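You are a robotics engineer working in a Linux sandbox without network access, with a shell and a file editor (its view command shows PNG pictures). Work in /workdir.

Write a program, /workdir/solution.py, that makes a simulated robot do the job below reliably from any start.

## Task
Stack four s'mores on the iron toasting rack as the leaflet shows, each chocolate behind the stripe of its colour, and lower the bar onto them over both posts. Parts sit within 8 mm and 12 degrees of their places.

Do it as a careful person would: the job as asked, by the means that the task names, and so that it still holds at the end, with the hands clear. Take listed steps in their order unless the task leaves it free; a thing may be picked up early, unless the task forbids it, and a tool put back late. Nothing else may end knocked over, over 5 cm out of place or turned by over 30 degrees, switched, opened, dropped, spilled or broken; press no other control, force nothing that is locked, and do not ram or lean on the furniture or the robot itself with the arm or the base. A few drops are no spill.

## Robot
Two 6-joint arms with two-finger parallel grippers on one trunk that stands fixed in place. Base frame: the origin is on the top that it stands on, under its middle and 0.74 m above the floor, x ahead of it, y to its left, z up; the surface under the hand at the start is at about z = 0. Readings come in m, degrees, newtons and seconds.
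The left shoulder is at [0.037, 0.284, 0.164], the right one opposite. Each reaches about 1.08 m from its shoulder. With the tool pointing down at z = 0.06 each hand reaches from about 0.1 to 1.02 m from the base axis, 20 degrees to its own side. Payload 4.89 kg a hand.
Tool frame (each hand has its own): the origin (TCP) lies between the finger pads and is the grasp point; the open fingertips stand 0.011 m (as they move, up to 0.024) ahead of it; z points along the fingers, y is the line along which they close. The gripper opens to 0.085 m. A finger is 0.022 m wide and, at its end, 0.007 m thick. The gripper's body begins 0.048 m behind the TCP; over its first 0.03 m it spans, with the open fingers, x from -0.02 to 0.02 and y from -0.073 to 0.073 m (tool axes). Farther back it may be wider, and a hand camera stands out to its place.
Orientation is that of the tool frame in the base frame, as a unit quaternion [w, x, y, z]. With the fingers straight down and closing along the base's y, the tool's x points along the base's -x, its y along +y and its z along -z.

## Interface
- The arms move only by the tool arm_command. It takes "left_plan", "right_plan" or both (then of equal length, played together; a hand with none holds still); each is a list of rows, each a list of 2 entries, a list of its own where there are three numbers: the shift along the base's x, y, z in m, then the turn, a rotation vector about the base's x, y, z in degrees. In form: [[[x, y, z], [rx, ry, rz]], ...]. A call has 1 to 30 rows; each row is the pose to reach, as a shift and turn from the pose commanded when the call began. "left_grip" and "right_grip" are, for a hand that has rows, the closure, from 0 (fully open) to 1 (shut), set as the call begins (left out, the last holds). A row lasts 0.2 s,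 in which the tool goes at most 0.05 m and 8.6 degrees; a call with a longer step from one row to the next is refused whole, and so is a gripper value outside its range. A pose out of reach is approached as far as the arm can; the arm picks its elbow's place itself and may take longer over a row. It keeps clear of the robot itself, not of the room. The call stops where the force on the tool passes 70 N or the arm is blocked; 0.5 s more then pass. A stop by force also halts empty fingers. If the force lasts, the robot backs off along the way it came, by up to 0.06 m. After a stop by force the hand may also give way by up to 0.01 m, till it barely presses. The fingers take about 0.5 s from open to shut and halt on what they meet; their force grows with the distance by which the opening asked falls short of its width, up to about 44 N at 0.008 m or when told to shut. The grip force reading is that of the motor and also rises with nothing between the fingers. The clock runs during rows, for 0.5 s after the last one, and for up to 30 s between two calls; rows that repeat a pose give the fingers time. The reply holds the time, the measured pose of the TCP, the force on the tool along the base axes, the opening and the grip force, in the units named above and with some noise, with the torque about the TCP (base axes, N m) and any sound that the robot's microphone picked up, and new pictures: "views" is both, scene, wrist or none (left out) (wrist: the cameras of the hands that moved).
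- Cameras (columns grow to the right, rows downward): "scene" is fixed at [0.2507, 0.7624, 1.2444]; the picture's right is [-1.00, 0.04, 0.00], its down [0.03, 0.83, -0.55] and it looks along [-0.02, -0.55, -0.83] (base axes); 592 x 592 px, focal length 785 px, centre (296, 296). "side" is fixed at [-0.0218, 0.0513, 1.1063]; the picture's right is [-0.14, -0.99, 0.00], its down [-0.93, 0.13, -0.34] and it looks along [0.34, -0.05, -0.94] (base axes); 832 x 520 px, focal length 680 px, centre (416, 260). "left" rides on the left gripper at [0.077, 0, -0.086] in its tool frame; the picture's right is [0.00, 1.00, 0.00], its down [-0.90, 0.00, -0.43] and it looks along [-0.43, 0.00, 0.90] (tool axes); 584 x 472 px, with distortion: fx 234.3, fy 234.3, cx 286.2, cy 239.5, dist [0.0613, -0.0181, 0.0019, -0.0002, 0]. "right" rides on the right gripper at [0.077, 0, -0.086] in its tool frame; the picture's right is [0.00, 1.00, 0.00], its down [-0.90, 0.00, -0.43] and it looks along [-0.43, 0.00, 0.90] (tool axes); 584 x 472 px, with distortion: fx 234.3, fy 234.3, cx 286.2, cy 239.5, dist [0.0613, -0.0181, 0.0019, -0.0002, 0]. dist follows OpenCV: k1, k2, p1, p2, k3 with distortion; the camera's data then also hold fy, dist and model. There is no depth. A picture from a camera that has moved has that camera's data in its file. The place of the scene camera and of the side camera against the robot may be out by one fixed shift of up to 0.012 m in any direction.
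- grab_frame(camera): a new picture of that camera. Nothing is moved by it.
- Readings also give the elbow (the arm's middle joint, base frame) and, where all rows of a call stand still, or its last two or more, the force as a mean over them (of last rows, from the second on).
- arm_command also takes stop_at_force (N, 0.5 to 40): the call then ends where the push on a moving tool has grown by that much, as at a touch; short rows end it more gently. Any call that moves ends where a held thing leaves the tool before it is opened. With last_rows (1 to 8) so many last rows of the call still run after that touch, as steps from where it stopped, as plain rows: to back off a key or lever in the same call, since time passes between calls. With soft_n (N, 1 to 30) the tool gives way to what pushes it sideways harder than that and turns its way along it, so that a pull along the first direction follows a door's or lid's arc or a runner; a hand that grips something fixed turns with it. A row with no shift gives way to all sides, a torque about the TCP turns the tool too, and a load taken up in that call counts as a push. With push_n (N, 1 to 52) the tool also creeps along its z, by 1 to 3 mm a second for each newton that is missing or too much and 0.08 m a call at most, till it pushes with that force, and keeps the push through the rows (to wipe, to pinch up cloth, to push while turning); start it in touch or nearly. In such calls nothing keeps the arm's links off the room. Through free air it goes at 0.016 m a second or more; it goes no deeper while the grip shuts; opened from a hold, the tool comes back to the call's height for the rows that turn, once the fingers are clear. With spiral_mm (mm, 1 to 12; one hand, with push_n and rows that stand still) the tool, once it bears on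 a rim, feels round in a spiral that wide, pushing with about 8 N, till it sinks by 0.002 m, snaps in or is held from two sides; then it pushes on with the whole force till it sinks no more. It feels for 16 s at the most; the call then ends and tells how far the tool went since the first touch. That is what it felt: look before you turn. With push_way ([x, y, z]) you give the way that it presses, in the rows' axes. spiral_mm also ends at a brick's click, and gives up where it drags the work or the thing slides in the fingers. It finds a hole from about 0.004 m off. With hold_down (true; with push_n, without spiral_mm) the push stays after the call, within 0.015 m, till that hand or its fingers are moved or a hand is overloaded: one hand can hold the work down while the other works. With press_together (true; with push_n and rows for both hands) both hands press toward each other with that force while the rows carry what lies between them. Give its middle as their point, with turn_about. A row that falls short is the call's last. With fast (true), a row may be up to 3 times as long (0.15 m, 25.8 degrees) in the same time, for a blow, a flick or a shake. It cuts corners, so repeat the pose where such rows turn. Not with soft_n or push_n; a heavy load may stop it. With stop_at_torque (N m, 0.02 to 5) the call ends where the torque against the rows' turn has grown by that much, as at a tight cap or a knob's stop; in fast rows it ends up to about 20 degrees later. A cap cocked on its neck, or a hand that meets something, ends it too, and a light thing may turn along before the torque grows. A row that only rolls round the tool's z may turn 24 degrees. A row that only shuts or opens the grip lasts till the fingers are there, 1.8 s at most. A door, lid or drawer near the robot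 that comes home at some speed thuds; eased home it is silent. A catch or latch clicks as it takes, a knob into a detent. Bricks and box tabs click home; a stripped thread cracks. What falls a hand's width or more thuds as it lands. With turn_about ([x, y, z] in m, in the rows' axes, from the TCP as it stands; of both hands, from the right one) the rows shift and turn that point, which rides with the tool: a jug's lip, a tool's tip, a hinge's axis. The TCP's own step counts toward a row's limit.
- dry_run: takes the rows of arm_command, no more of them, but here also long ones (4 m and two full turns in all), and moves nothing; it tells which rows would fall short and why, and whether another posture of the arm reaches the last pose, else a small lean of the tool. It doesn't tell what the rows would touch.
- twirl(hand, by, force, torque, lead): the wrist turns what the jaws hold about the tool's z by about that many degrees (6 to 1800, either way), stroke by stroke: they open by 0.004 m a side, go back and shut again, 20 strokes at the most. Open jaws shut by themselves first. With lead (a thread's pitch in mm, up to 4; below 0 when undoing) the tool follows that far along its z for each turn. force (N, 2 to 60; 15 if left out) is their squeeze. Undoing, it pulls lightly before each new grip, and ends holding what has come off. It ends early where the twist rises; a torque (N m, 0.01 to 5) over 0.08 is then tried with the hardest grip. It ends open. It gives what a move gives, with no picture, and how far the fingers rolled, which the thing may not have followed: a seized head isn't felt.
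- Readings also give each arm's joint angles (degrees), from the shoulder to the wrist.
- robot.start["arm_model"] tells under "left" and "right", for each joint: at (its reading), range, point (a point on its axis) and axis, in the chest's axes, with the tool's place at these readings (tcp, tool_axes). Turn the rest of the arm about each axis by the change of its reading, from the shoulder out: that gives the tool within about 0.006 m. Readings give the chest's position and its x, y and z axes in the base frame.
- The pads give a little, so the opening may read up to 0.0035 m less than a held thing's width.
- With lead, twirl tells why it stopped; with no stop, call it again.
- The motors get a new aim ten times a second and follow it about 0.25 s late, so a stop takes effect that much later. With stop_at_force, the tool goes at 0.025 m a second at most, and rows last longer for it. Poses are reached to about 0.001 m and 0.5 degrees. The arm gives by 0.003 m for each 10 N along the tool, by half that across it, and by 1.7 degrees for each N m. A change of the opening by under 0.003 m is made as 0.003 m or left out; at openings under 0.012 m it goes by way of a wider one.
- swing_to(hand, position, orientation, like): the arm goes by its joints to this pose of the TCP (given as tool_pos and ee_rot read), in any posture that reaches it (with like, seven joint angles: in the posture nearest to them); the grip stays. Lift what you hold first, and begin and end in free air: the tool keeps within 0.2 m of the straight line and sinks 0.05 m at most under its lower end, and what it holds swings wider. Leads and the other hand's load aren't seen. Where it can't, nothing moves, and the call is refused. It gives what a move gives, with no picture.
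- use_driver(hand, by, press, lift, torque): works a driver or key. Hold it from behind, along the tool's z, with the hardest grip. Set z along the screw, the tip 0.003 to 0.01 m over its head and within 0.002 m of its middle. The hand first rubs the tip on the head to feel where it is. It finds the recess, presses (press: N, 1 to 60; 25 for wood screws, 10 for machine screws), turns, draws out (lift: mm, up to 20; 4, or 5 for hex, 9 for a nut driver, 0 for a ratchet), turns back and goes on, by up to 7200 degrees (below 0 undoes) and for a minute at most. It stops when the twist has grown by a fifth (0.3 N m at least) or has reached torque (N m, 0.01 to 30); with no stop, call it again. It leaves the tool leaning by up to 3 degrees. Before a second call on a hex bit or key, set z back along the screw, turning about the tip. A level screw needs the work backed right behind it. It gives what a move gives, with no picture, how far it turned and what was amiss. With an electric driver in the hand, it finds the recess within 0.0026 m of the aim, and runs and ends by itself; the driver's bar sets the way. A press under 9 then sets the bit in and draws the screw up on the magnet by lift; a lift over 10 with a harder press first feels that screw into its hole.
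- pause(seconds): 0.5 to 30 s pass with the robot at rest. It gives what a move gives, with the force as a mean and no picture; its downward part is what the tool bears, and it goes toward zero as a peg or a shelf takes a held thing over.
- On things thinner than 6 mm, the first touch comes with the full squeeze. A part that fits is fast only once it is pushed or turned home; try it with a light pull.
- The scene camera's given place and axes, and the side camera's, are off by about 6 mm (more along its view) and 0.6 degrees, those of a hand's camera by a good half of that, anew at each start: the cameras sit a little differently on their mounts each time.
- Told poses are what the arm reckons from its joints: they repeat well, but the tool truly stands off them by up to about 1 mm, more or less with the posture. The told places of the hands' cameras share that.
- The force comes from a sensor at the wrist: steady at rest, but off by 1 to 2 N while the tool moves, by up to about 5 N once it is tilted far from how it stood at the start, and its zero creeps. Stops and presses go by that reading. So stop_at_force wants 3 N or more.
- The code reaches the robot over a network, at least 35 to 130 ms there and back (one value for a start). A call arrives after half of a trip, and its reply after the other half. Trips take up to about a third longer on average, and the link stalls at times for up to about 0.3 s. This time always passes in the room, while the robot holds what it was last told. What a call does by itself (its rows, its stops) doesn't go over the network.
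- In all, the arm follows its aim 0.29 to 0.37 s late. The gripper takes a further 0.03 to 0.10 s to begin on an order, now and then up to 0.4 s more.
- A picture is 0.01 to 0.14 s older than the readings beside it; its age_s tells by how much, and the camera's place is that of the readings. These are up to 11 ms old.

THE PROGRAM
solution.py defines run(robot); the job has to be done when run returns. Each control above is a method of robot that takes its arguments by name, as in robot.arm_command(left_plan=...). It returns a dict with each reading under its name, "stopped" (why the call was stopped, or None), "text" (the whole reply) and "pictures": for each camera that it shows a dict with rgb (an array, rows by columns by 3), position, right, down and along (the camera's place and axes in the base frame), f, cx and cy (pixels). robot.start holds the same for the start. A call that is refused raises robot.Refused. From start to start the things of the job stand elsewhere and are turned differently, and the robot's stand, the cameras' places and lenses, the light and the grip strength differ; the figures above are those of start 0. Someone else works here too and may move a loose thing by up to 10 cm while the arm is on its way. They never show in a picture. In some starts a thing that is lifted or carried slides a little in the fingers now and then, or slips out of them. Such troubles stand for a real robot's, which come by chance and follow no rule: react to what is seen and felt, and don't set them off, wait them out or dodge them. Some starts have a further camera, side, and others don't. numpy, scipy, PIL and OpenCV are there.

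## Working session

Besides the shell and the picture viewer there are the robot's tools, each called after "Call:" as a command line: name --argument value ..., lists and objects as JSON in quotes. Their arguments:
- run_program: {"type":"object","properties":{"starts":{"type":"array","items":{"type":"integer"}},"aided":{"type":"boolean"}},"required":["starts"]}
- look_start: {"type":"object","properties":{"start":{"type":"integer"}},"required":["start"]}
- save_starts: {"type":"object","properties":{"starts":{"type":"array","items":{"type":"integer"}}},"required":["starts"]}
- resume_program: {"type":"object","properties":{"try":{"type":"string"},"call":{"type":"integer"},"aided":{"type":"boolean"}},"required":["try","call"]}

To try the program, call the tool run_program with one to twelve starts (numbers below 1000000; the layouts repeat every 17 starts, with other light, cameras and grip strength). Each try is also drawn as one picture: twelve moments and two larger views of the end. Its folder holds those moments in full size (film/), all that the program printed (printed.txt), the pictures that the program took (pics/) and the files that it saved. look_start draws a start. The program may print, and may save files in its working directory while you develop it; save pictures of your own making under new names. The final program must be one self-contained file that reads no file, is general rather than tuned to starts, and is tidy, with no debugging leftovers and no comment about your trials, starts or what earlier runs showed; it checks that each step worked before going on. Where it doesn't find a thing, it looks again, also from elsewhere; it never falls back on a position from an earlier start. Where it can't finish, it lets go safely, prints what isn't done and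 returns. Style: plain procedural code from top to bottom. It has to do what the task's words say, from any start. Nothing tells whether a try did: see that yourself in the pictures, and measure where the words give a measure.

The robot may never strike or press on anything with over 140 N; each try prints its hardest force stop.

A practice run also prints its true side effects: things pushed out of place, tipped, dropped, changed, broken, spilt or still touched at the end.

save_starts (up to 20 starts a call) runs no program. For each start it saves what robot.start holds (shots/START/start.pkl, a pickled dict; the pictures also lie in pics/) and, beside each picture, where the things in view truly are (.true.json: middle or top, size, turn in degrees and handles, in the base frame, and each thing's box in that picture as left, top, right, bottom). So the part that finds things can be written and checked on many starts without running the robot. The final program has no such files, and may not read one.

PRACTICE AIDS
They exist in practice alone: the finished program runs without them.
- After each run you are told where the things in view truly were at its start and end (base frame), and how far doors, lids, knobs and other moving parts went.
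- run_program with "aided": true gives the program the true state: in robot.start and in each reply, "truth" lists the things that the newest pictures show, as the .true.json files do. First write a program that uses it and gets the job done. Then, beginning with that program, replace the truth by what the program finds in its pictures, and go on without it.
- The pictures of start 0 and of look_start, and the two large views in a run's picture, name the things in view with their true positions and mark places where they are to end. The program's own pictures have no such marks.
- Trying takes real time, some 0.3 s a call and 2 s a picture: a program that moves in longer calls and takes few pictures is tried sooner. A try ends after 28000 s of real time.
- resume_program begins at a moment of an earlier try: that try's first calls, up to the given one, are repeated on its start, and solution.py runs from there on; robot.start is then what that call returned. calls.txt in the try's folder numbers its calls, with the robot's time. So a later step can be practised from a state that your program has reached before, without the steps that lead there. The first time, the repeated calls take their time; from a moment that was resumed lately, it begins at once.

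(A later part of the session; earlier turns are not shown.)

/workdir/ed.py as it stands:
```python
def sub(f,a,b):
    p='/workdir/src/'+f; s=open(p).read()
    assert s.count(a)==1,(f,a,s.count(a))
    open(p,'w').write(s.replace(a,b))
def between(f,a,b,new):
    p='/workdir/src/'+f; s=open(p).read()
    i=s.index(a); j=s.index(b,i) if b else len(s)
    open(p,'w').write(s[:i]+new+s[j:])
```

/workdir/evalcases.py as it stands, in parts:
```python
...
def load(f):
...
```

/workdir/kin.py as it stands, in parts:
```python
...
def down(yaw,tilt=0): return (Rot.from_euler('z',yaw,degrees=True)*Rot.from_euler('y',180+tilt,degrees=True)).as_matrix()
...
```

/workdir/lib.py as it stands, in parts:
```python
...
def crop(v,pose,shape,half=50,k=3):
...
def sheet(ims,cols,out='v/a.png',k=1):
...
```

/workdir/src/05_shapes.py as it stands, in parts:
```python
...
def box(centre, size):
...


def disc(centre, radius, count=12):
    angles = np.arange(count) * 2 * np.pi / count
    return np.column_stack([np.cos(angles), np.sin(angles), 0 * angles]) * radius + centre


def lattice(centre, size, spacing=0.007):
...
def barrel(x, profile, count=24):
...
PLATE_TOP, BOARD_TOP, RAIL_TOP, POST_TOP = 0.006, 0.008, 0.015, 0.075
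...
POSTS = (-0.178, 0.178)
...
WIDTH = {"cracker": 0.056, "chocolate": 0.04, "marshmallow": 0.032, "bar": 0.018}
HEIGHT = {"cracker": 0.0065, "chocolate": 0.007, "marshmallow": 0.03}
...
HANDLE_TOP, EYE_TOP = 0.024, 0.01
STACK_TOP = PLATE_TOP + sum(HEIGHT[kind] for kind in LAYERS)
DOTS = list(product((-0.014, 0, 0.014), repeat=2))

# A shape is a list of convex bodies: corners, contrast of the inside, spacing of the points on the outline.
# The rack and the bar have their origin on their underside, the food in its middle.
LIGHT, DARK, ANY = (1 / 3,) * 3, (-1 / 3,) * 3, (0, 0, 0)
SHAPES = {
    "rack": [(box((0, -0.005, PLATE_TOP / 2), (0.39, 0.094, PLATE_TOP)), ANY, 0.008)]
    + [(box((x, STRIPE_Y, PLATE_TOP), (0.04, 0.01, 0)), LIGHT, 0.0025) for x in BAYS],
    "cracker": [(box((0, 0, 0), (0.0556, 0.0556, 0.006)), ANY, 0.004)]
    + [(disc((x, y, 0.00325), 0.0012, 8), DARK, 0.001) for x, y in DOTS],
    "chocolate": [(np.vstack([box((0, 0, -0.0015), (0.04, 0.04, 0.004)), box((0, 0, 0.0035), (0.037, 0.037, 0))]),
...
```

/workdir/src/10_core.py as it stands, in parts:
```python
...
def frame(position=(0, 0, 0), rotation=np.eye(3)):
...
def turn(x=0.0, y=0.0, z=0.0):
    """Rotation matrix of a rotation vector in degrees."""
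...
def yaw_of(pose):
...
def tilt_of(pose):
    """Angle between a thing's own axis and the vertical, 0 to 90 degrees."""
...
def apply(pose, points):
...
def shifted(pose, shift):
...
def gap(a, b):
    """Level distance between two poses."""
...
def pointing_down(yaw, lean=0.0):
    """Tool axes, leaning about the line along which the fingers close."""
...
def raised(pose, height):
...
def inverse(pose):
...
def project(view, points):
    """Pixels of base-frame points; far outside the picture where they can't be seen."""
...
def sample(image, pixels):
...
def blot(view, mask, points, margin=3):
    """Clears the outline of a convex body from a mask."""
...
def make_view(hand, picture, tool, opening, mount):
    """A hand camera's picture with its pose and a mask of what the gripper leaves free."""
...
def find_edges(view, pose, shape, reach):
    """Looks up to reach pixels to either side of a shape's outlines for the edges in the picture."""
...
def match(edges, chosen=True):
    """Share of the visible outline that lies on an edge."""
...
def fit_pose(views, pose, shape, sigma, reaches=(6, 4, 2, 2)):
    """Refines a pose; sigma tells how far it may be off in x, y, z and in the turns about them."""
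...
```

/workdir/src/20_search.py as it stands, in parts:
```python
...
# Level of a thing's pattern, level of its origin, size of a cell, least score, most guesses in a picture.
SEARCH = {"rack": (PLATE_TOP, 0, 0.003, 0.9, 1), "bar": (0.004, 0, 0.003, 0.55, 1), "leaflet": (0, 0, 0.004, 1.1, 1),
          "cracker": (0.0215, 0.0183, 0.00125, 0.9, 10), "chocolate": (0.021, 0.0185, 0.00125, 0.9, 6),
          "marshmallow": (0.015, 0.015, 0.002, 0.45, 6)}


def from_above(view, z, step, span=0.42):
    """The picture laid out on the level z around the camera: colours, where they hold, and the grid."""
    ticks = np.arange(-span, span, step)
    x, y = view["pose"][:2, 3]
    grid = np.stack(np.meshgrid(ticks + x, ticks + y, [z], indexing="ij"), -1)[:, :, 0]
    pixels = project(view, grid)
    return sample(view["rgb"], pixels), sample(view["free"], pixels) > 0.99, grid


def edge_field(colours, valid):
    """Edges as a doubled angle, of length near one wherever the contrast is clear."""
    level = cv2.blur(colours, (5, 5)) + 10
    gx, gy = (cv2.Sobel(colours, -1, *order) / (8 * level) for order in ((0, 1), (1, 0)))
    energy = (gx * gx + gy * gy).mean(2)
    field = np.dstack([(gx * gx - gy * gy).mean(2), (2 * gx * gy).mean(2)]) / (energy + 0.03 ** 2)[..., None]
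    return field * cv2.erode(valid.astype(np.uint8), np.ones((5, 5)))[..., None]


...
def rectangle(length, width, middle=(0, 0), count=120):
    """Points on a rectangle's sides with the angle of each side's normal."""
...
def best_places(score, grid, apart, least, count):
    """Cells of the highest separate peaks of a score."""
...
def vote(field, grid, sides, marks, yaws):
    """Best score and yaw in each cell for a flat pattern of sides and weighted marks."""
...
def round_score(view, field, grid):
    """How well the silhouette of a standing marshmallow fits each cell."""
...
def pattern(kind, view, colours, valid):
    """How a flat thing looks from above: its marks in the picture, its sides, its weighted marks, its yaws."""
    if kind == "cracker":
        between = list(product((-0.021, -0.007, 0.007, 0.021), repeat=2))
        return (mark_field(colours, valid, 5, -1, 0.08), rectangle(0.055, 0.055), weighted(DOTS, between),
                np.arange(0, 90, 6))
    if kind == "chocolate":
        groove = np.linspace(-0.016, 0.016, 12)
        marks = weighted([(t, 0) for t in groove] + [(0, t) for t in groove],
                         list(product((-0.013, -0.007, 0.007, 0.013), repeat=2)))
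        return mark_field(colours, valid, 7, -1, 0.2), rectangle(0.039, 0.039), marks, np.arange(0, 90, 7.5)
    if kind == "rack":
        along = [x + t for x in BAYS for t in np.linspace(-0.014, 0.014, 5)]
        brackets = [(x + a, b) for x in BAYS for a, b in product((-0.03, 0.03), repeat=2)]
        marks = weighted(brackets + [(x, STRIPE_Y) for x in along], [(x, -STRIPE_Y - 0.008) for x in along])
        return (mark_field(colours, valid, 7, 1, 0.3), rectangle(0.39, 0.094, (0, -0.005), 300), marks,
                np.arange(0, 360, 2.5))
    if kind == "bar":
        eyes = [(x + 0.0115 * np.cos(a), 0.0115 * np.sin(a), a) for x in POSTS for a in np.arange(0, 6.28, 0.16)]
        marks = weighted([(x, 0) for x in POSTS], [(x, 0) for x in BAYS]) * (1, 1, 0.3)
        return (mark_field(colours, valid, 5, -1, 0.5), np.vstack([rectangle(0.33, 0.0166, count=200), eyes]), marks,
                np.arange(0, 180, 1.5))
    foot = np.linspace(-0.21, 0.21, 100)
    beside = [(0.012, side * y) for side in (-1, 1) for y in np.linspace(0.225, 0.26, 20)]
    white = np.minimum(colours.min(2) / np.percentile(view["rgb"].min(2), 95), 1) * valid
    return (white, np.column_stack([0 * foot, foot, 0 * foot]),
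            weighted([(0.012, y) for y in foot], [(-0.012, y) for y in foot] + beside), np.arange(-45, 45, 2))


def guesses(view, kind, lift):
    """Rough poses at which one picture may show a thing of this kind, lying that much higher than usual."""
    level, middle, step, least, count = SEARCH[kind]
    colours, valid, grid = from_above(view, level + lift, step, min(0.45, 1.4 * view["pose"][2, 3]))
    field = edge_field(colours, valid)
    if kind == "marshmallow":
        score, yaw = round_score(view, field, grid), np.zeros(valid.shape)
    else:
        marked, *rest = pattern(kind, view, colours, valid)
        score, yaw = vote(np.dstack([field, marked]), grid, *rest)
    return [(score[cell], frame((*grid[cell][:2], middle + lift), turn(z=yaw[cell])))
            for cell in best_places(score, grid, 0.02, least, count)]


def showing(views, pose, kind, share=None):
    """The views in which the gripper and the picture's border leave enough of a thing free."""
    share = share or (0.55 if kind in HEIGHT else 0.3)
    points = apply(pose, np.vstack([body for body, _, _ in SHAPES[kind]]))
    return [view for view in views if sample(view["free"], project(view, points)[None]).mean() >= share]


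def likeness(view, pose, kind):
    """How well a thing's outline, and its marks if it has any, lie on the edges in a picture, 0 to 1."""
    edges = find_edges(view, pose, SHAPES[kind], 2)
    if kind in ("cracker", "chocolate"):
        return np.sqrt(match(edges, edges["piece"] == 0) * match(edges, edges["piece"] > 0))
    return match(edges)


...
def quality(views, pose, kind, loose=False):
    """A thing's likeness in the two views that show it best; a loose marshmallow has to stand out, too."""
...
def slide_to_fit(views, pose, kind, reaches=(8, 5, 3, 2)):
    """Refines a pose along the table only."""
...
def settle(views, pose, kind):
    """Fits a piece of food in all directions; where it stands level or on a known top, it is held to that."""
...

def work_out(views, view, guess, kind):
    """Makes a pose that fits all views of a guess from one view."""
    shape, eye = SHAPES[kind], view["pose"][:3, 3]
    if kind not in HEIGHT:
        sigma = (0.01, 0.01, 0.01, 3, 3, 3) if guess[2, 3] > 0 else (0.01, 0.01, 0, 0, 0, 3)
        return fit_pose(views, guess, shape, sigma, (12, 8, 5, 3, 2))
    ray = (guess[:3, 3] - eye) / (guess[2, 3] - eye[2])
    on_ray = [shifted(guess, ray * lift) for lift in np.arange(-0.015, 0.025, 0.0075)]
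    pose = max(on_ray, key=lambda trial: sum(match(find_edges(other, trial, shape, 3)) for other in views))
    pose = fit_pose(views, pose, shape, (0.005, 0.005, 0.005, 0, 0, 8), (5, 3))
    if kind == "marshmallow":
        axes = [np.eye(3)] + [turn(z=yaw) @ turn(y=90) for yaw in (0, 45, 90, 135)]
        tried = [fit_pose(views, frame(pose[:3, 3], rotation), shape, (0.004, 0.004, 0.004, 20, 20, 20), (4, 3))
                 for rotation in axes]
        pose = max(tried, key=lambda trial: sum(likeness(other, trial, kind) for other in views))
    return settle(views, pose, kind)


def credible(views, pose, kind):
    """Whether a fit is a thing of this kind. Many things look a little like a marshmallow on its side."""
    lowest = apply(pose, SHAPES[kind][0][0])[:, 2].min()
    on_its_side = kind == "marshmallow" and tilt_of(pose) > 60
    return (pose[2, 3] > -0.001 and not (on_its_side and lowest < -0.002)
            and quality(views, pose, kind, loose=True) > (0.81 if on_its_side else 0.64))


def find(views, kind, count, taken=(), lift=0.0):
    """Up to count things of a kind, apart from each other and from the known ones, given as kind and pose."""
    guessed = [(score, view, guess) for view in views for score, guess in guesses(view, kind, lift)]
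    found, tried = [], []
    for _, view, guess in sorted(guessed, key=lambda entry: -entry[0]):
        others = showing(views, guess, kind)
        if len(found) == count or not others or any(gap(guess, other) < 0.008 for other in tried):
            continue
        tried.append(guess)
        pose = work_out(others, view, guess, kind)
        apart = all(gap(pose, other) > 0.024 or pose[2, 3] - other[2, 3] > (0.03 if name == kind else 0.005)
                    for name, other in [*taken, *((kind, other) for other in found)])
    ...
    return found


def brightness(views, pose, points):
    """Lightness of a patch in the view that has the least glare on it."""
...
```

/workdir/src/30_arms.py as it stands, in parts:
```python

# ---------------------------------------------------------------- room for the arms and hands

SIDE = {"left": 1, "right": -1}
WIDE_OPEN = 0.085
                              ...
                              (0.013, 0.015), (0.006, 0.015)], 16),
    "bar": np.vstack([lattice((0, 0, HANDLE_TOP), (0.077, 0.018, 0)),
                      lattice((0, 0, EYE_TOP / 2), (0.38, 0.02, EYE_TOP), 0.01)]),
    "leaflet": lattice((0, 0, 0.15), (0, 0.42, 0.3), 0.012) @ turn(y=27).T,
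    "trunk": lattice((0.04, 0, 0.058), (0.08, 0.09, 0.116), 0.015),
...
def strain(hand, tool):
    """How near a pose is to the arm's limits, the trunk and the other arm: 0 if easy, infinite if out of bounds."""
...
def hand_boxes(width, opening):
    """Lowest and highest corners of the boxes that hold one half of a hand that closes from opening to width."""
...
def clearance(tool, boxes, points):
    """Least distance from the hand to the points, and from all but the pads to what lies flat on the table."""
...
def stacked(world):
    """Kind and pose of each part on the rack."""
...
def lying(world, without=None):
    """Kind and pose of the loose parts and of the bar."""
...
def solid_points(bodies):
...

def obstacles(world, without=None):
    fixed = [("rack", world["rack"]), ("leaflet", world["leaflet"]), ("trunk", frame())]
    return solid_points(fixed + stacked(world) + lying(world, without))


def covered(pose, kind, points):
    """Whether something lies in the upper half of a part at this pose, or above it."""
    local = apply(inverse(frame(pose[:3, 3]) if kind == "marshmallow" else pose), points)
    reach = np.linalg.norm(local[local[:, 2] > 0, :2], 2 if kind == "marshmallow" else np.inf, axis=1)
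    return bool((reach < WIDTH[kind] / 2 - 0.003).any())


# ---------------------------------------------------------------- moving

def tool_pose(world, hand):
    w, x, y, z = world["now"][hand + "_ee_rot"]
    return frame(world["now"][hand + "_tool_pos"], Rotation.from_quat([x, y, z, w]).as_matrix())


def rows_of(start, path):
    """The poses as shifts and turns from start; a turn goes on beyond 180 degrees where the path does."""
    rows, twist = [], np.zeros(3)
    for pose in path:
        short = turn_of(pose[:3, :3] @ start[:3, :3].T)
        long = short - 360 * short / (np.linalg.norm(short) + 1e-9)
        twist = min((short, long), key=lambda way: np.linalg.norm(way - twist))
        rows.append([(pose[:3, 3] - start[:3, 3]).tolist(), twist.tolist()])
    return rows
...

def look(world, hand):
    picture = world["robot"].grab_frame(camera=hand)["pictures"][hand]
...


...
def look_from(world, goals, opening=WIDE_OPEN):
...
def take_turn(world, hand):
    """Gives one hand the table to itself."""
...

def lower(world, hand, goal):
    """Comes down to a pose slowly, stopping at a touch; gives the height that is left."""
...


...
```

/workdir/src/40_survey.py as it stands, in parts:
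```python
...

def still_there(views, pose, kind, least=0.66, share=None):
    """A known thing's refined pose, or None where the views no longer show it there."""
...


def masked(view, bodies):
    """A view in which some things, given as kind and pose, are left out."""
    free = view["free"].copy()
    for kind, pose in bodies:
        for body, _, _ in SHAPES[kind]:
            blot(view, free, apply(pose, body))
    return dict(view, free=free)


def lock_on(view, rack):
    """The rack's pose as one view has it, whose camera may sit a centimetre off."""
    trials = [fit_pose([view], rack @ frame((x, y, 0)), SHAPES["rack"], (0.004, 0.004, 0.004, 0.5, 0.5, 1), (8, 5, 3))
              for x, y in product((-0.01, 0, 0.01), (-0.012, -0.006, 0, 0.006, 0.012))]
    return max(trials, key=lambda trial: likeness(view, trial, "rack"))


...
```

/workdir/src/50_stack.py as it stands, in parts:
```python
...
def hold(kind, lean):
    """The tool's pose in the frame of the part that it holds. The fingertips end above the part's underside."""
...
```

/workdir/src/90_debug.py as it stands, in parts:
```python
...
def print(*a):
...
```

View /workdir/v/a.png

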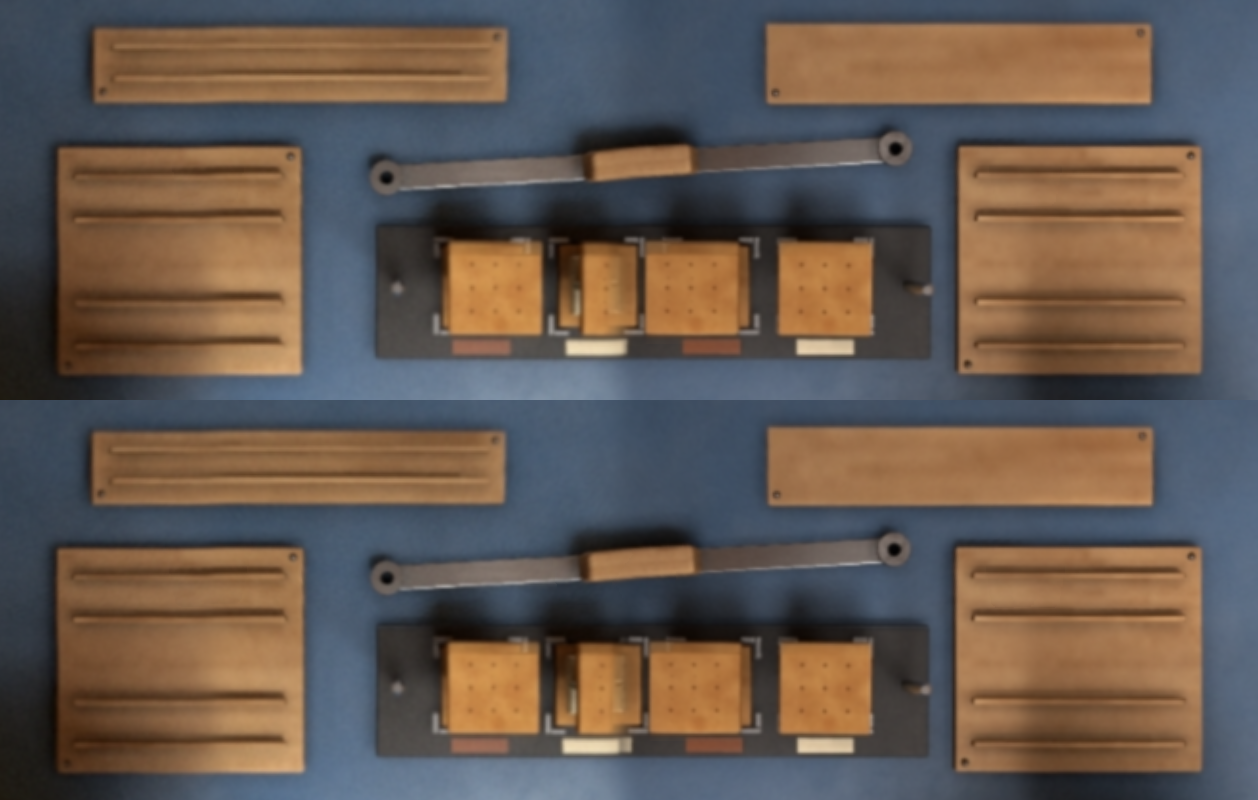

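```bash
cd /workdir && cp -r src src_bak3 && cat > /tmp/a.py <<'E'
from ed import *
sub('05_shapes.py','''DOTS = list(product((-0.014, 0, 0.014), repeat=2))
''','''DOTS = list(product((-0.014, 0, 0.014), repeat=2))

# Slabs as x, y, length, width and top. The boards that the food lies on are screwed to the table as a group.
PLATE = (0, -0.005, 0.39, 0.094, PLATE_TOP)
BOARDS = [(0, -0.315, 0.16, 0.17, BOARD_TOP), (0, 0.315, 0.16, 0.17, BOARD_TOP),
          (0.137, -0.23, 0.056, 0.27, BOARD_TOP), (0.137, 0.23, 0.052, 0.29, BOARD_TOP)]
RAILS = ([(x, y, 0.005, 0.148, RAIL_TOP) for x, y in product((-0.059, -0.029, 0.029, 0.059), (-0.315, 0.315))]
         + [(x, 0.23, 0.005, 0.266, RAIL_TOP) for x in (0.126, 0.148)])
SLABS = {"rack": np.array([PLATE]), "boards": np.array(BOARDS + RAILS)}
''')
sub('05_shapes.py','''def disc(''','''def slab(x, y, length, width, top):
    return box((x, y, top / 2), (length, width, top))


def disc(''')
sub('05_shapes.py','''    "rack": [(box((0, -0.005, PLATE_TOP / 2), (0.39, 0.094, PLATE_TOP)), ANY, 0.008)]
''','''    "boards": [(slab(*board), ANY, 0.012) for board in BOARDS],
    "rack": [(slab(*PLATE), ANY, 0.008)]
''')
sub('20_search.py','''SEARCH = {"rack": (PLATE_TOP, 0, 0.003, 0.9, 1), "bar": (0.004, 0, 0.003, 0.55, 1), "leaflet": (0, 0, 0.004, 1.1, 1),
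''','''SEARCH = {"rack": (PLATE_TOP, 0, 0.003, 0.9, 1), "bar": (0.004, 0, 0.003, 0.55, 1),
          "leaflet": (0, 0, 0.004, 1.1, 1), "boards": (BOARD_TOP, 0, 0.004, 0.35, 1),
''')
sub('20_search.py','''    foot = np.linspace''','''    if kind == "boards":
        sides = np.vstack([rectangle(length, width, (x, y)) for x, y, length, width, _ in BOARDS])
        return valid, sides, np.zeros((1, 3)), np.arange(-9, 10, 1.5)
    foot = np.linspace''')
E
python3 - < /tmp/a.py; cat > /tmp/a.py <<'E'
from lib import *
D={12: '019_start114', 10: '019_start112', 9: '019_start111', 8: '019_start110', 7: '019_start109', 6: '019_start108', 5: '019_start107', 4: '019_start106', 3: '019_start105', 2: '019_start104', 1: '019_start103', 0: '019_start102', 11: '018_start96', 16: '018_start101', 15: '018_start100', 14: '015_start82', 13: '015_start81'}
for k in sorted(D):
    L,w=pickle.load(open(f'runs/{D[k]}/log.pkl','rb'))
    V=[make_view(e['hand'],dict(e['picture'],rgb=cv2.imdecode(e['png'],1)),e['tool'],e['opening'],w['mounts'][e['hand']]) for e in L[:14]]
    t=time.time(); F=find(V,'boards',1); t=time.time()-t
    sc=sorted((round(float(s),2) for v in V for s,g in guesses(v,'boards',0)),reverse=True)[:5]
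    if not F: print(k,'none',sc); continue
    P=F[0]; W=showing(V,P,'boards')
    each=[]
    for b in BOARDS:
        sh=[(slab(*b),ANY,0.006)]
        Q=fit_pose(V,P,sh,(0.003,0.003,0,0,0,0),(3,2)); each+=list((Q[:2,3]-P[:2,3])*1e3)
    print(k,(P[:3,3]*1e3).round(1),round(yaw_of(P),2),'q',round(quality(W,P,'boards'),2),sc,np.round(each,1),f'{t:.1f}s')
E
python3 - < /tmp/a.py
```

```text
0 [298.7  -0.3   0. ] -0.11 q 0.79 [0.42, 0.41, 0.37, 0.36] [-0.4 -1.2 -0.9  0.8  0.2  0.3  0.1  1.5] 8.2s
1 [298.2   0.4   0. ] 0.09 q 0.87 [0.43, 0.41, 0.38] [-0.7 -0.7 -0.5  1.8  0.3 -0.1  0.9  0.5] 7.6s
2 [297.7 100.1   0. ] -0.02 q 0.81 [0.53, 0.48, 0.38, 0.37, 0.36] [-0.6 -0.2 -0.7  0.8  0.7 -0.9  1.   0.6] 8.5s
3 [297.4   0.8   0. ] -0.16 q 0.8 [0.42, 0.41, 0.4, 0.4, 0.39] [-0.3 -1.  -1.1  0.6  1.  -0.8  0.5  0.3] 6.6s
4 [297.  100.1   0. ] 0.06 q 0.84 [0.52, 0.49, 0.38, 0.38, 0.37] [-0.5 -0.5 -0.7  0.6  0.3  0.   1.1  0.6] 9.0s
5 [296.8  49.2   0. ] -0.03 q 0.83 [0.47, 0.4, 0.37] [-0.8 -0.7 -0.4  1.4  1.3 -0.5  0.7  0.7] 6.9s
6 [297.8  99.1   0. ] 0.05 q 0.81 [0.51, 0.4, 0.39, 0.39, 0.38] [-0.5 -0.8 -0.5  0.5  0.5 -0.9  0.5  0.5] 6.4s
7 [298.6  -1.    0. ] -0.05 q 0.8 [0.43, 0.42, 0.37] [-0.3 -0.8 -0.5  2.   0.5 -0.2  0.5  0.1] 7.8s
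8 [298.3   0.1   0. ] 0.01 q 0.78 [0.41, 0.41, 0.36, 0.35, 0.35] [-0.5 -0.1 -0.6  0.9  1.3 -0.9  1.2  0.2] 6.1s
9 [297.7 199.2   0. ] -0.15 q 0.81 [0.51, 0.48, 0.38, 0.37, 0.36] [-0.3 -0.3 -1.   0.3  0.7 -1.3  0.6  0.6] 6.9s
10 [246.3  50.1   0. ] -0.08 q 0.83 [0.5, 0.43, 0.38, 0.37, 0.36] [-0.5 -0.2 -0.9  0.2  0.2 -1.8  0.3 -0. ] 7.0s
11 [297.4  -0.3   0. ] -0.02 q 0.8 [0.45, 0.41, 0.4] [-0.3 -1.1 -0.4  1.3  0.2 -0.7  0.3 -0.7] 7.6s
12 [297.5   0.2   0. ] -0.07 q 0.79 [0.42, 0.42, 0.39, 0.37, 0.37] [-0.5 -0.6 -0.9  0.6  1.  -0.5  1.4  0.2] 6.8s
13 [296.9  -0.3   0. ] -0.17 q 0.83 [0.44, 0.43, 0.39, 0.37] [-0.3 -1.3 -0.8  0.5  1.  -1.   0.5  0.3] 6.8s
14 [298.9 100.2   0. ] 0.07 q 0.8 [0.51, 0.48, 0.38, 0.37] [-1.1 -0.6 -0.7  0.2  0.8  0.3  0.8  0.9] 6.2s
15 [298.8   0.2   0. ] 0.11 q 0.81 [0.45, 0.41, 0.4, 0.36] [-1.2 -0.7 -0.5  1.4  0.3 -0.6  0.4 -0.2] 9.3s
16 [298.3   0.9   0. ] -0.05 q 0.8 [0.44, 0.42, 0.4, 0.4, 0.35] [-0.5 -0.2 -0.8  1.8  0.8 -0.2  0.5 -0. ] 9.2s
```

```bash
cd /workdir && cat > /tmp/a.py <<'E'
from ed import *
sub('05_shapes.py','''BOARDS = [(0, -0.315, 0.16, 0.17, BOARD_TOP), (0, 0.315, 0.16, 0.17, BOARD_TOP),
          (0.137, -0.23, 0.056, 0.27, BOARD_TOP), (0.137, 0.23, 0.052, 0.29, BOARD_TOP)]
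RAILS = ([(x, y, 0.005, 0.148, RAIL_TOP) for x, y in product((-0.059, -0.029, 0.029, 0.059), (-0.315, 0.315))]
         + [(x, 0.23, 0.005, 0.266, RAIL_TOP) for x in (0.126, 0.148)])''','''BOARDS = [(0, -0.316, 0.16, 0.17, BOARD_TOP), (0, 0.316, 0.16, 0.17, BOARD_TOP),
          (0.138, -0.23, 0.056, 0.27, BOARD_TOP), (0.138, 0.23, 0.052, 0.29, BOARD_TOP)]
RAILS = ([(x, y, 0.005, 0.148, RAIL_TOP) for x, y in product((-0.058, -0.028, 0.03, 0.06), (-0.316, 0.316))]
         + [(x, 0.23, 0.005, 0.266, RAIL_TOP) for x in (0.127, 0.149)])''')
sub('20_search.py','(BOARD_TOP, 0, 0.004, 0.35, 1)','(BOARD_TOP, 0, 0.004, 0.28, 1)')
between('40_survey.py','def masked(','def lock_on','')
sub('20_search.py','def likeness(','''def masked(view, bodies):
    """A view in which some things, given as kind and pose, are left out."""
    free = view["free"].copy()
    for kind, pose in bodies:
        for body, _, _ in SHAPES[kind]:
            blot(view, free, apply(pose, body))
    return dict(view, free=free)


def above(bodies, level):
    """Those of some things that may hide what lies at this level."""
    return [(kind, pose) for kind, pose in bodies if pose[2, 3] > level + 0.012]


def likeness(''')
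between('20_search.py','def work_out(','def credible','''def best_tilt(views, pose, kind):
    """Fits a piece of food from level and, while it fits badly, from ever steeper starts."""
    def agreement(trial):
        return np.mean(sorted(likeness(view, trial, kind) for view in views)[-3:])

    rings = ((0, 1), (90, 8)) if kind == "marshmallow" else ((0, 1), (20, 8), (45, 8))
    tried = []
    for tilt, count in rings:
        if kind == "marshmallow" or 0.3 < max(map(agreement, tried), default=0.5) < 0.82:
            starts = [frame(pose[:3, 3], turn(*axis) @ turn(z=yaw_of(pose))) for axis in disc((0, 0, 0), tilt, count)]
            tried += [fit_pose(views, start, SHAPES[kind], (0.004, 0.004, 0.004, 15, 15, 15), (5, 4, 3))
                      for start in starts[:4 if kind == "marshmallow" else 8]]
    return settle(views, max(tried, key=agreement), kind)


def work_out(views, view, guess, kind):
    """Makes a pose that fits all views of a guess from one view."""
    shape, eye = SHAPES[kind], view["pose"][:3, 3]
    if kind not in HEIGHT:
        sigma = (0.01, 0.01, 0.01, 3, 3, 3) if guess[2, 3] > 0 else (0.01, 0.01, 0, 0, 0, 3)
        return fit_pose(views, guess, shape, sigma, (12, 8, 5, 3, 2))
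    ray = (guess[:3, 3] - eye) / (guess[2, 3] - eye[2])
    on_ray = [shifted(guess, ray * lift) for lift in np.arange(-0.015, 0.025, 0.0075)]
    pose = max(on_ray, key=lambda trial: sum(match(find_edges(other, trial, shape, 3)) for other in views))
    return best_tilt(views, fit_pose(views, pose, shape, (0.005, 0.005, 0.005, 0, 0, 8), (5, 3)), kind)


''')
sub('20_search.py','''    guessed = [(score, view, guess) for view in views for score, guess in guesses(view, kind, lift)]
    found, tried''','''    views = [masked(view, above(taken, SEARCH[kind][1] + lift)) for view in views]
    guessed = [(score, view, guess) for view in views for score, guess in guesses(view, kind, lift)]
    found, tried''')
E
python3 - < /tmp/a.py; time python3 evalcases.py
```

```text
102_344_10 cracker tilt 54 MISSED others 0 87s
102_368_12 cracker tilt 21 MISSED others 0 85s
107_224_5 cracker tilt 31 MISSED others 0 86s
107_224_6 cracker tilt 32 MISSED others 0 86s
60 cases; bad 0 missed 4
real	6m12.582s
user	11m47.203s
sys	0m25.848s
```

```bash
cd /workdir && cat > /tmp/a.py <<'E'
from lib import *
from evalcases import load
ims=[]
for n in ('102_344_10','102_368_12','107_224_5','107_224_6'):
    c=load(f'cases/019_start{n}.pkl'); t=c['thing']; P=frame(t['centre'])
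    print(n,t['centre'],t['tilt'],len(c['views']))
    for lift in (0,-0.015,0.025):
        V=[masked(v,above(c['taken'],0.0183+lift)) for v in c['views']]
        SEARCH['cracker']=(0.0215, 0.0183, 0.00125, 0.5, 40)
        G=[]
        for i,v in enumerate(V):
            if np.linalg.norm(v['pose'][:2,3]-P[:2,3])>0.3: continue
            g=guesses(v,'cracker',lift)
            G+=[(round(float(s),2),i,k,round(gap(p,P)*1e3),len(showing(V,p,'cracker'))) for k,(s,p) in enumerate(g) if gap(p,P)<0.015]
        print('  ',lift,sorted(G,reverse=True)[:5])
    W=sorted(V,key=lambda v:np.linalg.norm(v['pose'][:2,3]-P[:2,3]))[:6]
    ims+=[crop(v,P,[],half=50,k=2) for v in W]
sheet(ims,6)
E
python3 - < /tmp/a.py
```

```text
102_344_10 [0.228, -0.049, 0.031] 126 20
   0 []
   -0.015 []
   0.025 [(0.59, 12, 13, 12, 5), (0.53, 9, 20, 13, 5)]
102_368_12 [0.214, -0.049, 0.013] 159 20
   0 [(0.56, 7, 5, 5, 2), (0.53, 11, 13, 10, 6)]
   -0.015 [(0.59, 11, 4, 12, 6), (0.56, 7, 5, 1, 5)]
   0.025 []
107_224_5 [0.225, 0.073, 0.03] 149 20
   0 [(0.86, 9, 2, 5, 5), (0.76, 12, 5, 5, 5), (0.74, 7, 2, 8, 6), (0.73, 4, 5, 8, 5), (0.61, 10, 7, 11, 5)]
   -0.015 [(0.66, 9, 2, 10, 6), (0.65, 4, 2, 11, 6), (0.64, 12, 5, 10, 6)]
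   0.025 [(0.94, 9, 2, 5, 5), (0.8, 12, 6, 4, 5), (0.77, 4, 7, 6, 5), (0.71, 7, 2, 10, 5), (0.56, 10, 17, 13, 5)]
107_224_6 [0.244, 0.153, 0.031] 148 20
   0 [(0.79, 4, 4, 5, 6), (0.78, 10, 0, 7, 6), (0.7, 12, 7, 7, 6), (0.63, 9, 9, 11, 8), (0.51, 7, 20, 13, 7)]
   -0.015 [(0.74, 4, 1, 8, 6), (0.64, 12, 5, 14, 6)]
   0.025 [(0.82, 4, 5, 4, 6), (0.81, 12, 5, 7, 6), (0.72, 9, 6, 11, 6), (0.7, 7, 3, 7, 6), (0.64, 10, 7, 7, 6)]
```

View /workdir/v/a.png

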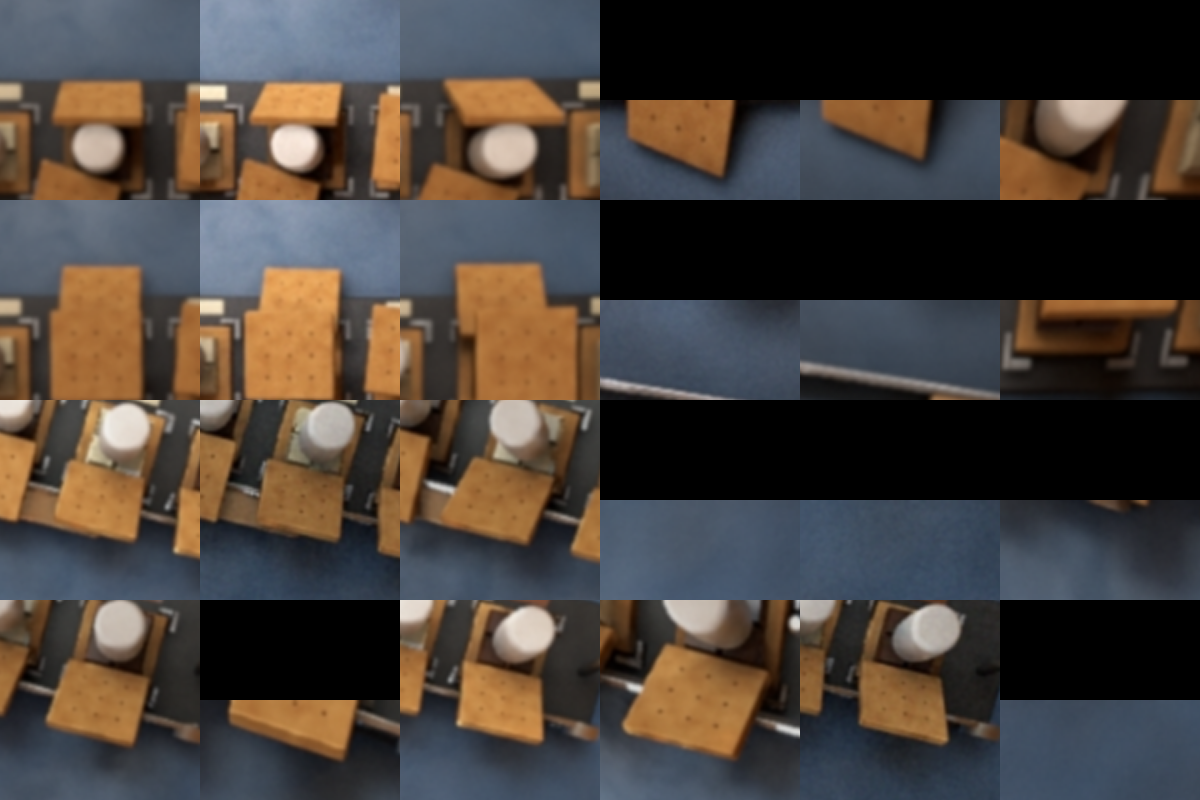

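```bash
cd /workdir && cat > /tmp/a.py <<'E'
from lib import *
from evalcases import load
SEARCH['cracker']=(0.0215, 0.0183, 0.00125, 0.5, 25)
for n in ('102_344_10','102_368_12','107_224_5','107_224_6'):
    c=load(f'cases/019_start{n}.pkl'); t=c['thing']; P=frame(t['centre']); kind='cracker'
    print(n,t['centre'],t['tilt'],len(c['views']))
    for lift in (0,0.015):
        V=[masked(v,above(c['taken'],0.0183+lift)) for v in c['views']]
        G=sorted([(s,i,p) for i,v in enumerate(V) for s,p in guesses(v,kind,lift)],key=lambda e:-e[0])
        tried=[]
        for s,i,p in G:
            if any(gap(p,o)<0.008 for o in tried) or any(gap(p,o)<0.024 for k,o in c['taken'] if k==kind): continue
            tried.append(p)
            if gap(p,P)<0.02:
                W=showing(V,p,kind); t0=time.time()
                if not W: continue
                q=work_out(W,V[i],p,kind)
                print('   lift',lift,'rank',len(tried),round(float(s),2),'gap',round(gap(p,P)*1e3),'->',((q[:3,3]-P[:3,3])*1e3).round(1),round(tilt_of(q)),'q',round(quality(W,q,kind),2),f'{time.time()-t0:.1f}s')
        print('   distinct',len(tried))
E
python3 - < /tmp/a.py
```

```text
102_344_10 [0.228, -0.049, 0.031] 126 20
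   distinct 266
   lift 0.015 rank 93 0.61 gap 14 -> [-11.8  -1.1   5.4] 0 q 0.26 0.4s
   distinct 299
102_368_12 [0.214, -0.049, 0.013] 159 20
   lift 0 rank 154 0.56 gap 5 -> [ 3.1 -1.3 -2.1] 5 q 0.11 0.2s
   lift 0 rank 206 0.53 gap 10 -> [-6.4 -1.2 -1.4] 7 q 0.25 0.5s
   distinct 262
   lift 0.015 rank 298 0.5 gap 10 -> [-2.1 -9.7 21.1] 8 q 0.19 0.4s
   distinct 299
107_224_5 [0.225, 0.073, 0.03] 149 20
   lift 0 rank 3 0.86 gap 5 -> [ -5.8   4.4 -18.3] 20 q 0.5 2.2s
   lift 0 rank 94 0.61 gap 11 -> [-13.5 -16.8 -26.8] 0 q 0.46 2.2s
   distinct 283
   lift 0.015 rank 4 0.95 gap 7 -> [-3.3 -1.6 17.6] 0 q 0.52 2.2s
   lift 0.015 rank 27 0.72 gap 13 -> [10.9 -3.1  6. ] 26 q 0.6 2.3s
   lift 0.015 rank 208 0.56 gap 4 -> [ 7.  22.2 24.1] 49 q 0.44 2.3s
   distinct 306
107_224_6 [0.244, 0.153, 0.031] 148 20
   lift 0 rank 9 0.79 gap 5 -> [-0.3 -0.2 -0.4] 33 q 0.88 2.7s
   lift 0 rank 82 0.63 gap 11 -> [11.4 -3.7  4.9] 21 q 0.5 3.5s
   lift 0 rank 151 0.57 gap 16 -> [ 3.5 -8.1 -4.9] 11 q 0.46 2.7s
   distinct 289
   lift 0.015 rank 16 0.76 gap 13 -> [11.5 -3.3  6.7] 30 q 0.61 3.1s
   lift 0.015 rank 25 0.73 gap 2 -> [-0.3 -0.2 -0.4] 33 q 0.88 1.7s
   lift 0.015 rank 34 0.71 gap 18 -> [ -6.   33.6 -12.5] 6 q 0.42 2.6s
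   lift 0.015 rank 51 0.68 gap 11 -> [-12.4   3.4  -8.9] 22 q 0.57 2.6s
   distinct 307
```

```bash
cd /workdir && cat > /tmp/a.py <<'E'
from ed import *
between('20_search.py','def from_above(','def edge_field','''def grid_of(span, step):
    ticks = np.arange(-span, span, step)
    return np.stack(np.meshgrid(ticks, ticks, [0], indexing="ij"), -1)[:, :, 0]


def laid_out(view, points):
    """The colours that a picture has at a grid of points, and where they hold."""
    pixels = project(view, points)
    return sample(view["rgb"], pixels), sample(view["free"], pixels) > 0.99


''')
between('20_search.py','def guesses(','def showing','''def guesses(view, kind, plane, span):
    """Scores and rough poses of things of a kind that one picture may show on a plane, best first."""
    level, middle, step, least, count = SEARCH[kind]
    grid = grid_of(span, step)
    points = apply(plane, grid + (0, 0, level - middle))
    colours, valid = laid_out(view, points)
    field = edge_field(colours, valid)
    if kind == "marshmallow":
        score, yaw = round_score(view, field, points), np.zeros(valid.shape)
    else:
        marked, *rest = pattern(kind, view, colours, valid)
        score, yaw = vote(np.dstack([field, marked]), grid, *rest)
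    return [(score[cell], view, plane @ frame(grid[cell], turn(z=yaw[cell])))
            for cell in best_places(score, grid, 0.02, least, count)]


def level_guesses(views, kind, lift=0.0, known=()):
    """Guesses for things that lie level, at their usual height or that much above it."""
    z = SEARCH[kind][1] + lift
    return [guess for view in views for guess in guesses(
        masked(view, above(known, z)), kind, frame((*view["pose"][:2, 3], z)), min(0.45, 1.4 * view["pose"][2, 3]))]


def tilted_guesses(views, kind, place, known):
    """Guesses for a thing that lies near a place, at any tilt."""
    axes = np.vstack([disc((0, 0, 0), tilt, count) for tilt, count in ((0, 1), (20, 8), (40, 12), (60, 12))])
    guessed = []
    for view, lift in product(views, (-0.012, 0, 0.012)):
        view = masked(view, above(known, place[2] + lift))
        for axis in axes:
            guessed += guesses(view, kind, frame(place + (0, 0, lift), turn(*axis)), 0.055)
    return guessed


''')
between('20_search.py','def best_tilt(','def work_out','')
between('20_search.py','    return best_tilt(','def credible','''    pose = fit_pose(views, pose, shape, (0.005, 0.005, 0.005, 0, 0, 8), (5, 3))
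    axes = [pose[:3, :3]] + [turn(z=yaw) @ turn(y=90) for yaw in (0, 45, 90, 135) if kind == "marshmallow"]
    tried = [fit_pose(views, frame(pose[:3, 3], rotation), shape, (0.004, 0.004, 0.004, 20, 20, 20), (4, 3))
             for rotation in axes]
    return settle(views, max(tried, key=lambda trial: sum(likeness(other, trial, kind) for other in views)), kind)


''')
between('20_search.py','def find(','def brightness','''def find(views, kind, guessed, count=1, known=()):
    """Up to count things that the guesses lead to, apart from each other and from the known ones."""
    found, tried = [], []
    for _, view, guess in sorted(guessed, key=lambda entry: -entry[0]):
        if len(found) == count or any(gap(guess, other) < 0.008 and guess[:3, 2] @ other[:3, 2] > 0.95
                                      for other in tried):
            continue
        tried.append(guess)
        others = showing([masked(other, above(known, guess[2, 3])) for other in views], guess, kind)
        if not others:
            continue
        pose = work_out(others, view, guess, kind)
        apart = all(gap(pose, other) > 0.024 or pose[2, 3] - other[2, 3] > (0.03 if name == kind else 0.005)
                    for name, other in [*known, *((kind, other) for other in found)])
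        if apart and credible(others, pose, kind):
            found.append(pose)
    return found


def warm_places(views, rack, known):
    """Places round the rack that no known thing accounts for and that are warm in colour, as the flat food is."""
    grid = grid_of(0.26, 0.004)
    points = apply(rack, grid + (0, 0, 0.02))
    colours, valid = map(np.array, zip(*(laid_out(masked(view, known), points) for view in views)))
    warmth = np.clip(np.log((colours[..., 0] + 10) / (colours[..., 2] + 10)), 0, 0.6)
    score = cv2.blur((warmth * valid).sum(0) / (valid.sum(0) + 1), (7, 7))
    return [points[cell] for cell in best_places(score, grid, 0.025, 0.1, 4)]


''')
E
python3 - < /tmp/a.py; cat > /tmp/b.py <<'E'
from lib import *
from evalcases import load
import sys,os
ims=[]
for f in sorted(glob.glob('cases/*.pkl')):
    c=pickle.load(open(f,'rb')); t=c['thing']; tt=min(t['tilt'],180-t['tilt'])
    if t['kind']=='marshmallow' or tt<12: continue
    c=load(f); P=frame(t['centre']); kind=t['kind']; V=c['views'][:8]
    boards=find(V,'boards',level_guesses(V[:4],'boards'))
    bar=find(V,'bar',level_guesses(V,'bar'))
    rack=c['rack']
    known=c['taken']+[('boards',b) for b in boards]+[('bar',b) for b in bar]
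    pl=warm_places(V,rack,known)
    d=[round(np.linalg.norm(p[:2]-P[:2,3])*1e3) for p in pl]
    out=f"{os.path.basename(f)[9:-4]} {kind} tilt {tt} places {d}"
    if d and min(d)<40:
        p=pl[int(np.argmin(d))]; t0=time.time()
        W=sorted(showing(c['views'],frame(p),kind),key=lambda v:np.linalg.norm(v['pose'][:3,3]-p))[:4]
        G=tilted_guesses(W,kind,p,c['taken']); t1=time.time()
        F=find(c['views'],kind,G,1,c['taken'])
        out+=f" guesses {len(G)} best {max([g[0] for g in G],default=0):.2f} {t1-t0:.0f}s"
        if F: out+=f" -> {((F[0][:3,3]-P[:3,3])*1e3).round(1)} tilt {tilt_of(F[0]):.0f} {time.time()-t1:.0f}s"
    print(out,flush=True)
E
python3 - < /tmp/b.py
```

```text
97_28_1 cracker tilt 17 places [8, 405, 78, 179] guesses 106 best 1.60 12s -> [ 0.4 -0.2  0.2] tilt 18 0s
102_268_5 cracker tilt 14 places [6, 7, 9, 5] guesses 132 best 1.50 12s -> [-0.3 -0.5 -0.3] tilt 14 1s
102_268_7 cracker tilt 21 places [8, 71, 407, 409] guesses 136 best 1.61 12s -> [ 0.5 -0.9 -0.3] tilt 22 1s
102_268_8 cracker tilt 14 places [12, 6, 6, 4] guesses 135 best 1.62 12s -> [-0.3 -0.5  0.6] tilt 15 1s
102_344_10 cracker tilt 54 places [165, 23, 22, 353] guesses 0 best 0.00 12s
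102_344_11 cracker tilt 24 places [9, 114, 411, 369] guesses 111 best 1.51 12s -> [-0.  -1.4  0.7] tilt 26 1s
102_368_12 cracker tilt 21 places [167, 13, 347, 274] guesses 2 best 1.17 12s -> [-0.6 -0.5 -0.3] tilt 23 0s
102_94_2 chocolate tilt 15 places [541, 1, 7, 3] guesses 454 best 1.69 10s -> [ 0.3 -1.4 -0.5] tilt 14 0s
103_145_10 chocolate tilt 16 places [4, 325, 293, 360] guesses 408 best 1.45 9s -> [0.2 0.5 0.3] tilt 14 0s
103_303_23 cracker tilt 18 places [12, 200, 401, 357] guesses 54 best 1.46 12s -> [-0.3  0.5 -0.4] tilt 18 0s
103_465_24 cracker tilt 19 places [12, 12, 7, 9] guesses 85 best 1.56 12s -> [-0.3  0.5  1.1] tilt 19 0s
105_144_4 cracker tilt 24 places [7, 199, 86, 293] guesses 66 best 1.54 12s -> [-0.2  0.2  0. ] tilt 25 0s
106_38_1 cracker tilt 19 places [6, 499, 344, 346] guesses 104 best 1.53 12s -> [-0.8  0.6 -0.3] tilt 20 0s
107_166_4 cracker tilt 16 places [17, 237, 266, 292] guesses 74 best 1.55 12s -> [-0.4 -0.9 -0.9] tilt 16 0s
107_224_5 cracker tilt 31 places [7, 310, 227, 116] guesses 17 best 1.12 12s -> [-0.8 -0.2 -0.3] tilt 32 0s
107_224_6 cracker tilt 32 places [6, 272, 120, 124] guesses 21 best 1.15 12s -> [-0.3 -0.2 -0.4] tilt 33 0s
107_69_2 cracker tilt 14 places [11, 227, 91, 223] guesses 79 best 1.54 9s -> [-0.1 -0.2 -0.3] tilt 14 0s
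108_66_1 chocolate tilt 36 places [6, 185, 182, 189] guesses 123 best 1.49 10s -> [ 0.4 -0.2 -0.4] tilt 38 0s
109_221_4 cracker tilt 21 places [19, 127, 341, 331] guesses 47 best 1.57 12s -> [1.  0.1 0.4] tilt 22 0s
109_58_2 chocolate tilt 25 places [14, 10, 381, 405] guesses 381 best 1.64 10s -> [ 0.5 -0.4  0.2] tilt 26 0s
110_24_1 cracker tilt 12 places [13, 158, 290, 342] guesses 105 best 1.63 12s -> [ 0.7  0.  -0.3] tilt 13 0s
112_80_3 chocolate tilt 28 places [12, 327, 562, 527] guesses 328 best 1.56 10s -> [-0.7  0.1  0. ] tilt 29 0s
```

```bash
cd /workdir && cat > /tmp/a.py <<'E'
from ed import *
sub('20_search.py','''    warmth = np.clip(np.log((colours[..., 0] + 10) / (colours[..., 2] + 10)), 0, 0.6)
''','''    warmth = np.maximum(1 - (colours[..., 2] + 10) / (colours[..., 0] + 10), 0)
''')
# ---- arms
sub('30_arms.py','''    "bar": np.vstack([lattice((0, 0, HANDLE_TOP), (0.077, 0.018, 0)),
                      lattice((0, 0, EYE_TOP / 2), (0.38, 0.02, EYE_TOP), 0.01)]),
''','''    "bar": np.vstack([lattice((0, 0, 0.014), (0.077, 0.018, 0.02)), lattice((0, 0, 0.004), (0.34, 0.0166, 0))]
                     + [barrel(x, [(0.0116, 0.004), (0.0116, EYE_TOP), (0.005, EYE_TOP)], 12) for x in POSTS]),
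''')
between('30_arms.py','def obstacles(','# -------','''def obstacles(world, without=None):
    """Points on all that a hand has to keep clear of, and under the tops of the stacks, where it can't come down."""
    fixed = [("rack", world["rack"]), ("leaflet", world["leaflet"]), ("trunk", frame())]
    eaves = [(kind, raised(pose, -0.018)) for kind, pose in above(stacked(world), STACK_TOP - 0.02)]
    return solid_points(fixed + stacked(world) + eaves + lying(world, without))


def floor_under(world, points):
    """The height of the table, the rack's plate, a board or a rail under each point."""
    heights = np.zeros(len(points))
    for kind, slabs in SLABS.items():
        if world[kind] is not None:
            inside = np.abs(apply(inverse(world[kind]), points)[:, None, :2] - slabs[:, :2]) < slabs[:, 2:4] / 2 + 0.001
            heights = np.maximum(heights, (inside.all(2) * slabs[:, 4]).max(1))
    return heights


def covered(pose, kind, points, margin=0.002):
    """Whether something lies in the upper half of a part at this pose, or straight above it."""
    pose = frame(pose[:3, 3]) if kind == "marshmallow" else pose
    local = apply(inverse(pose), points)
    height = local[:, 2] / max(pose[2, 2], 0.1)
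    reach = np.linalg.norm(local[:, :2] - np.outer(height, pose[2, :2]), 2 if kind == "marshmallow" else np.inf, axis=1)
    return bool(((height > 0) & (reach < WIDTH[kind] / 2 + margin)).any())


''')
sub('30_arms.py','''def lower(world''','''def look_around(world, place):
    """Close views of a place from up to four sides."""
    points, stations = obstacles(world), {hand: [] for hand in SIDE}
    for hand, yaw in product(SIDE, (-135, -45, 45, 135)):
        tools = (frame(place, pointing_down(yaw, lean)) @ frame((0, 0, -0.115)) for lean in (-12, 0, 15))
        stations[hand] += [tool for tool in tools if strain(hand, tool) < 2 and not refused(world, hand, tool)
                           and clearance(tool, hand_boxes(0.03, WIDE_OPEN), points) > 0.014][:1]
    hand = max(SIDE, key=lambda hand: len(stations[hand]) + SIDE[hand] * place[1])
    take_turn(world, hand)
    return [look_from(world, {hand: tool})[0] for tool in stations[hand]]


def lower(world''')
sub('30_arms.py','''def look(world''','''def refused(world, hand, tool):
    """Whether this arm could not reach such a pose before."""
    return any(hand == who and gap(tool, pose) < 0.015 and np.abs(tool - pose)[:3, :3].max() < 0.1
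               for who, pose in world["refused"])


def look(world''')
# ---- survey
between('40_survey.py','def still_there(','def lock_on','''def best_fit(views, pose, kind, radius):
    """Quality and pose of the best fit along the table; while none is good, it starts from farther round the pose."""
    tried = []
    for ring, count in ((0, 1), (0.006, 6), (0.013, 10), (0.02, 14)):
        if ring <= radius and max((score for score, _ in tried), default=0) < 0.75:
            fits = [slide_to_fit(views, shifted(pose, shift), kind) for shift in disc((0, 0, 0), ring, count)]
            tried += [(quality(views, fitted, kind), fitted) for fitted in fits]
    return max(tried, key=lambda entry: entry[0])


def still_there(views, pose, kind, least=0.66, share=None):
    """A known thing's refined pose, or None where the views no longer show it there."""
    views = showing(views, pose, kind, share) if pose is not None else []
    if not views:
        return None
    fitted = slide_to_fit(views, pose, kind, (4, 3, 2))
    return fitted if gap(fitted, pose) < 0.004 and quality(views, fitted, kind) > least else None


''')
E
grep -n "top_is_gone\|still " runs/018*/log.txt | awk '{print $0}' | grep -v GONE | sed 's/.*still//' | awk '{print $1, $(NF-2), $NF}' | sort | uniq -c | sort -k2,2 -k4,4 -k3,3 | head -60
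```

```text
      1 cracker 0.66 0.66
      2 cracker 0.67 0.66
      1 cracker 0.68 0.66
      4 cracker 0.69 0.66
      1 cracker 0.70 0.66
      2 cracker 0.72 0.66
      1 cracker 0.73 0.66
      1 cracker 0.74 0.66
      5 cracker 0.75 0.66
      1 cracker 0.76 0.66
      1 marshmallow 0.73 0.66
      1 marshmallow 0.74 0.66
```

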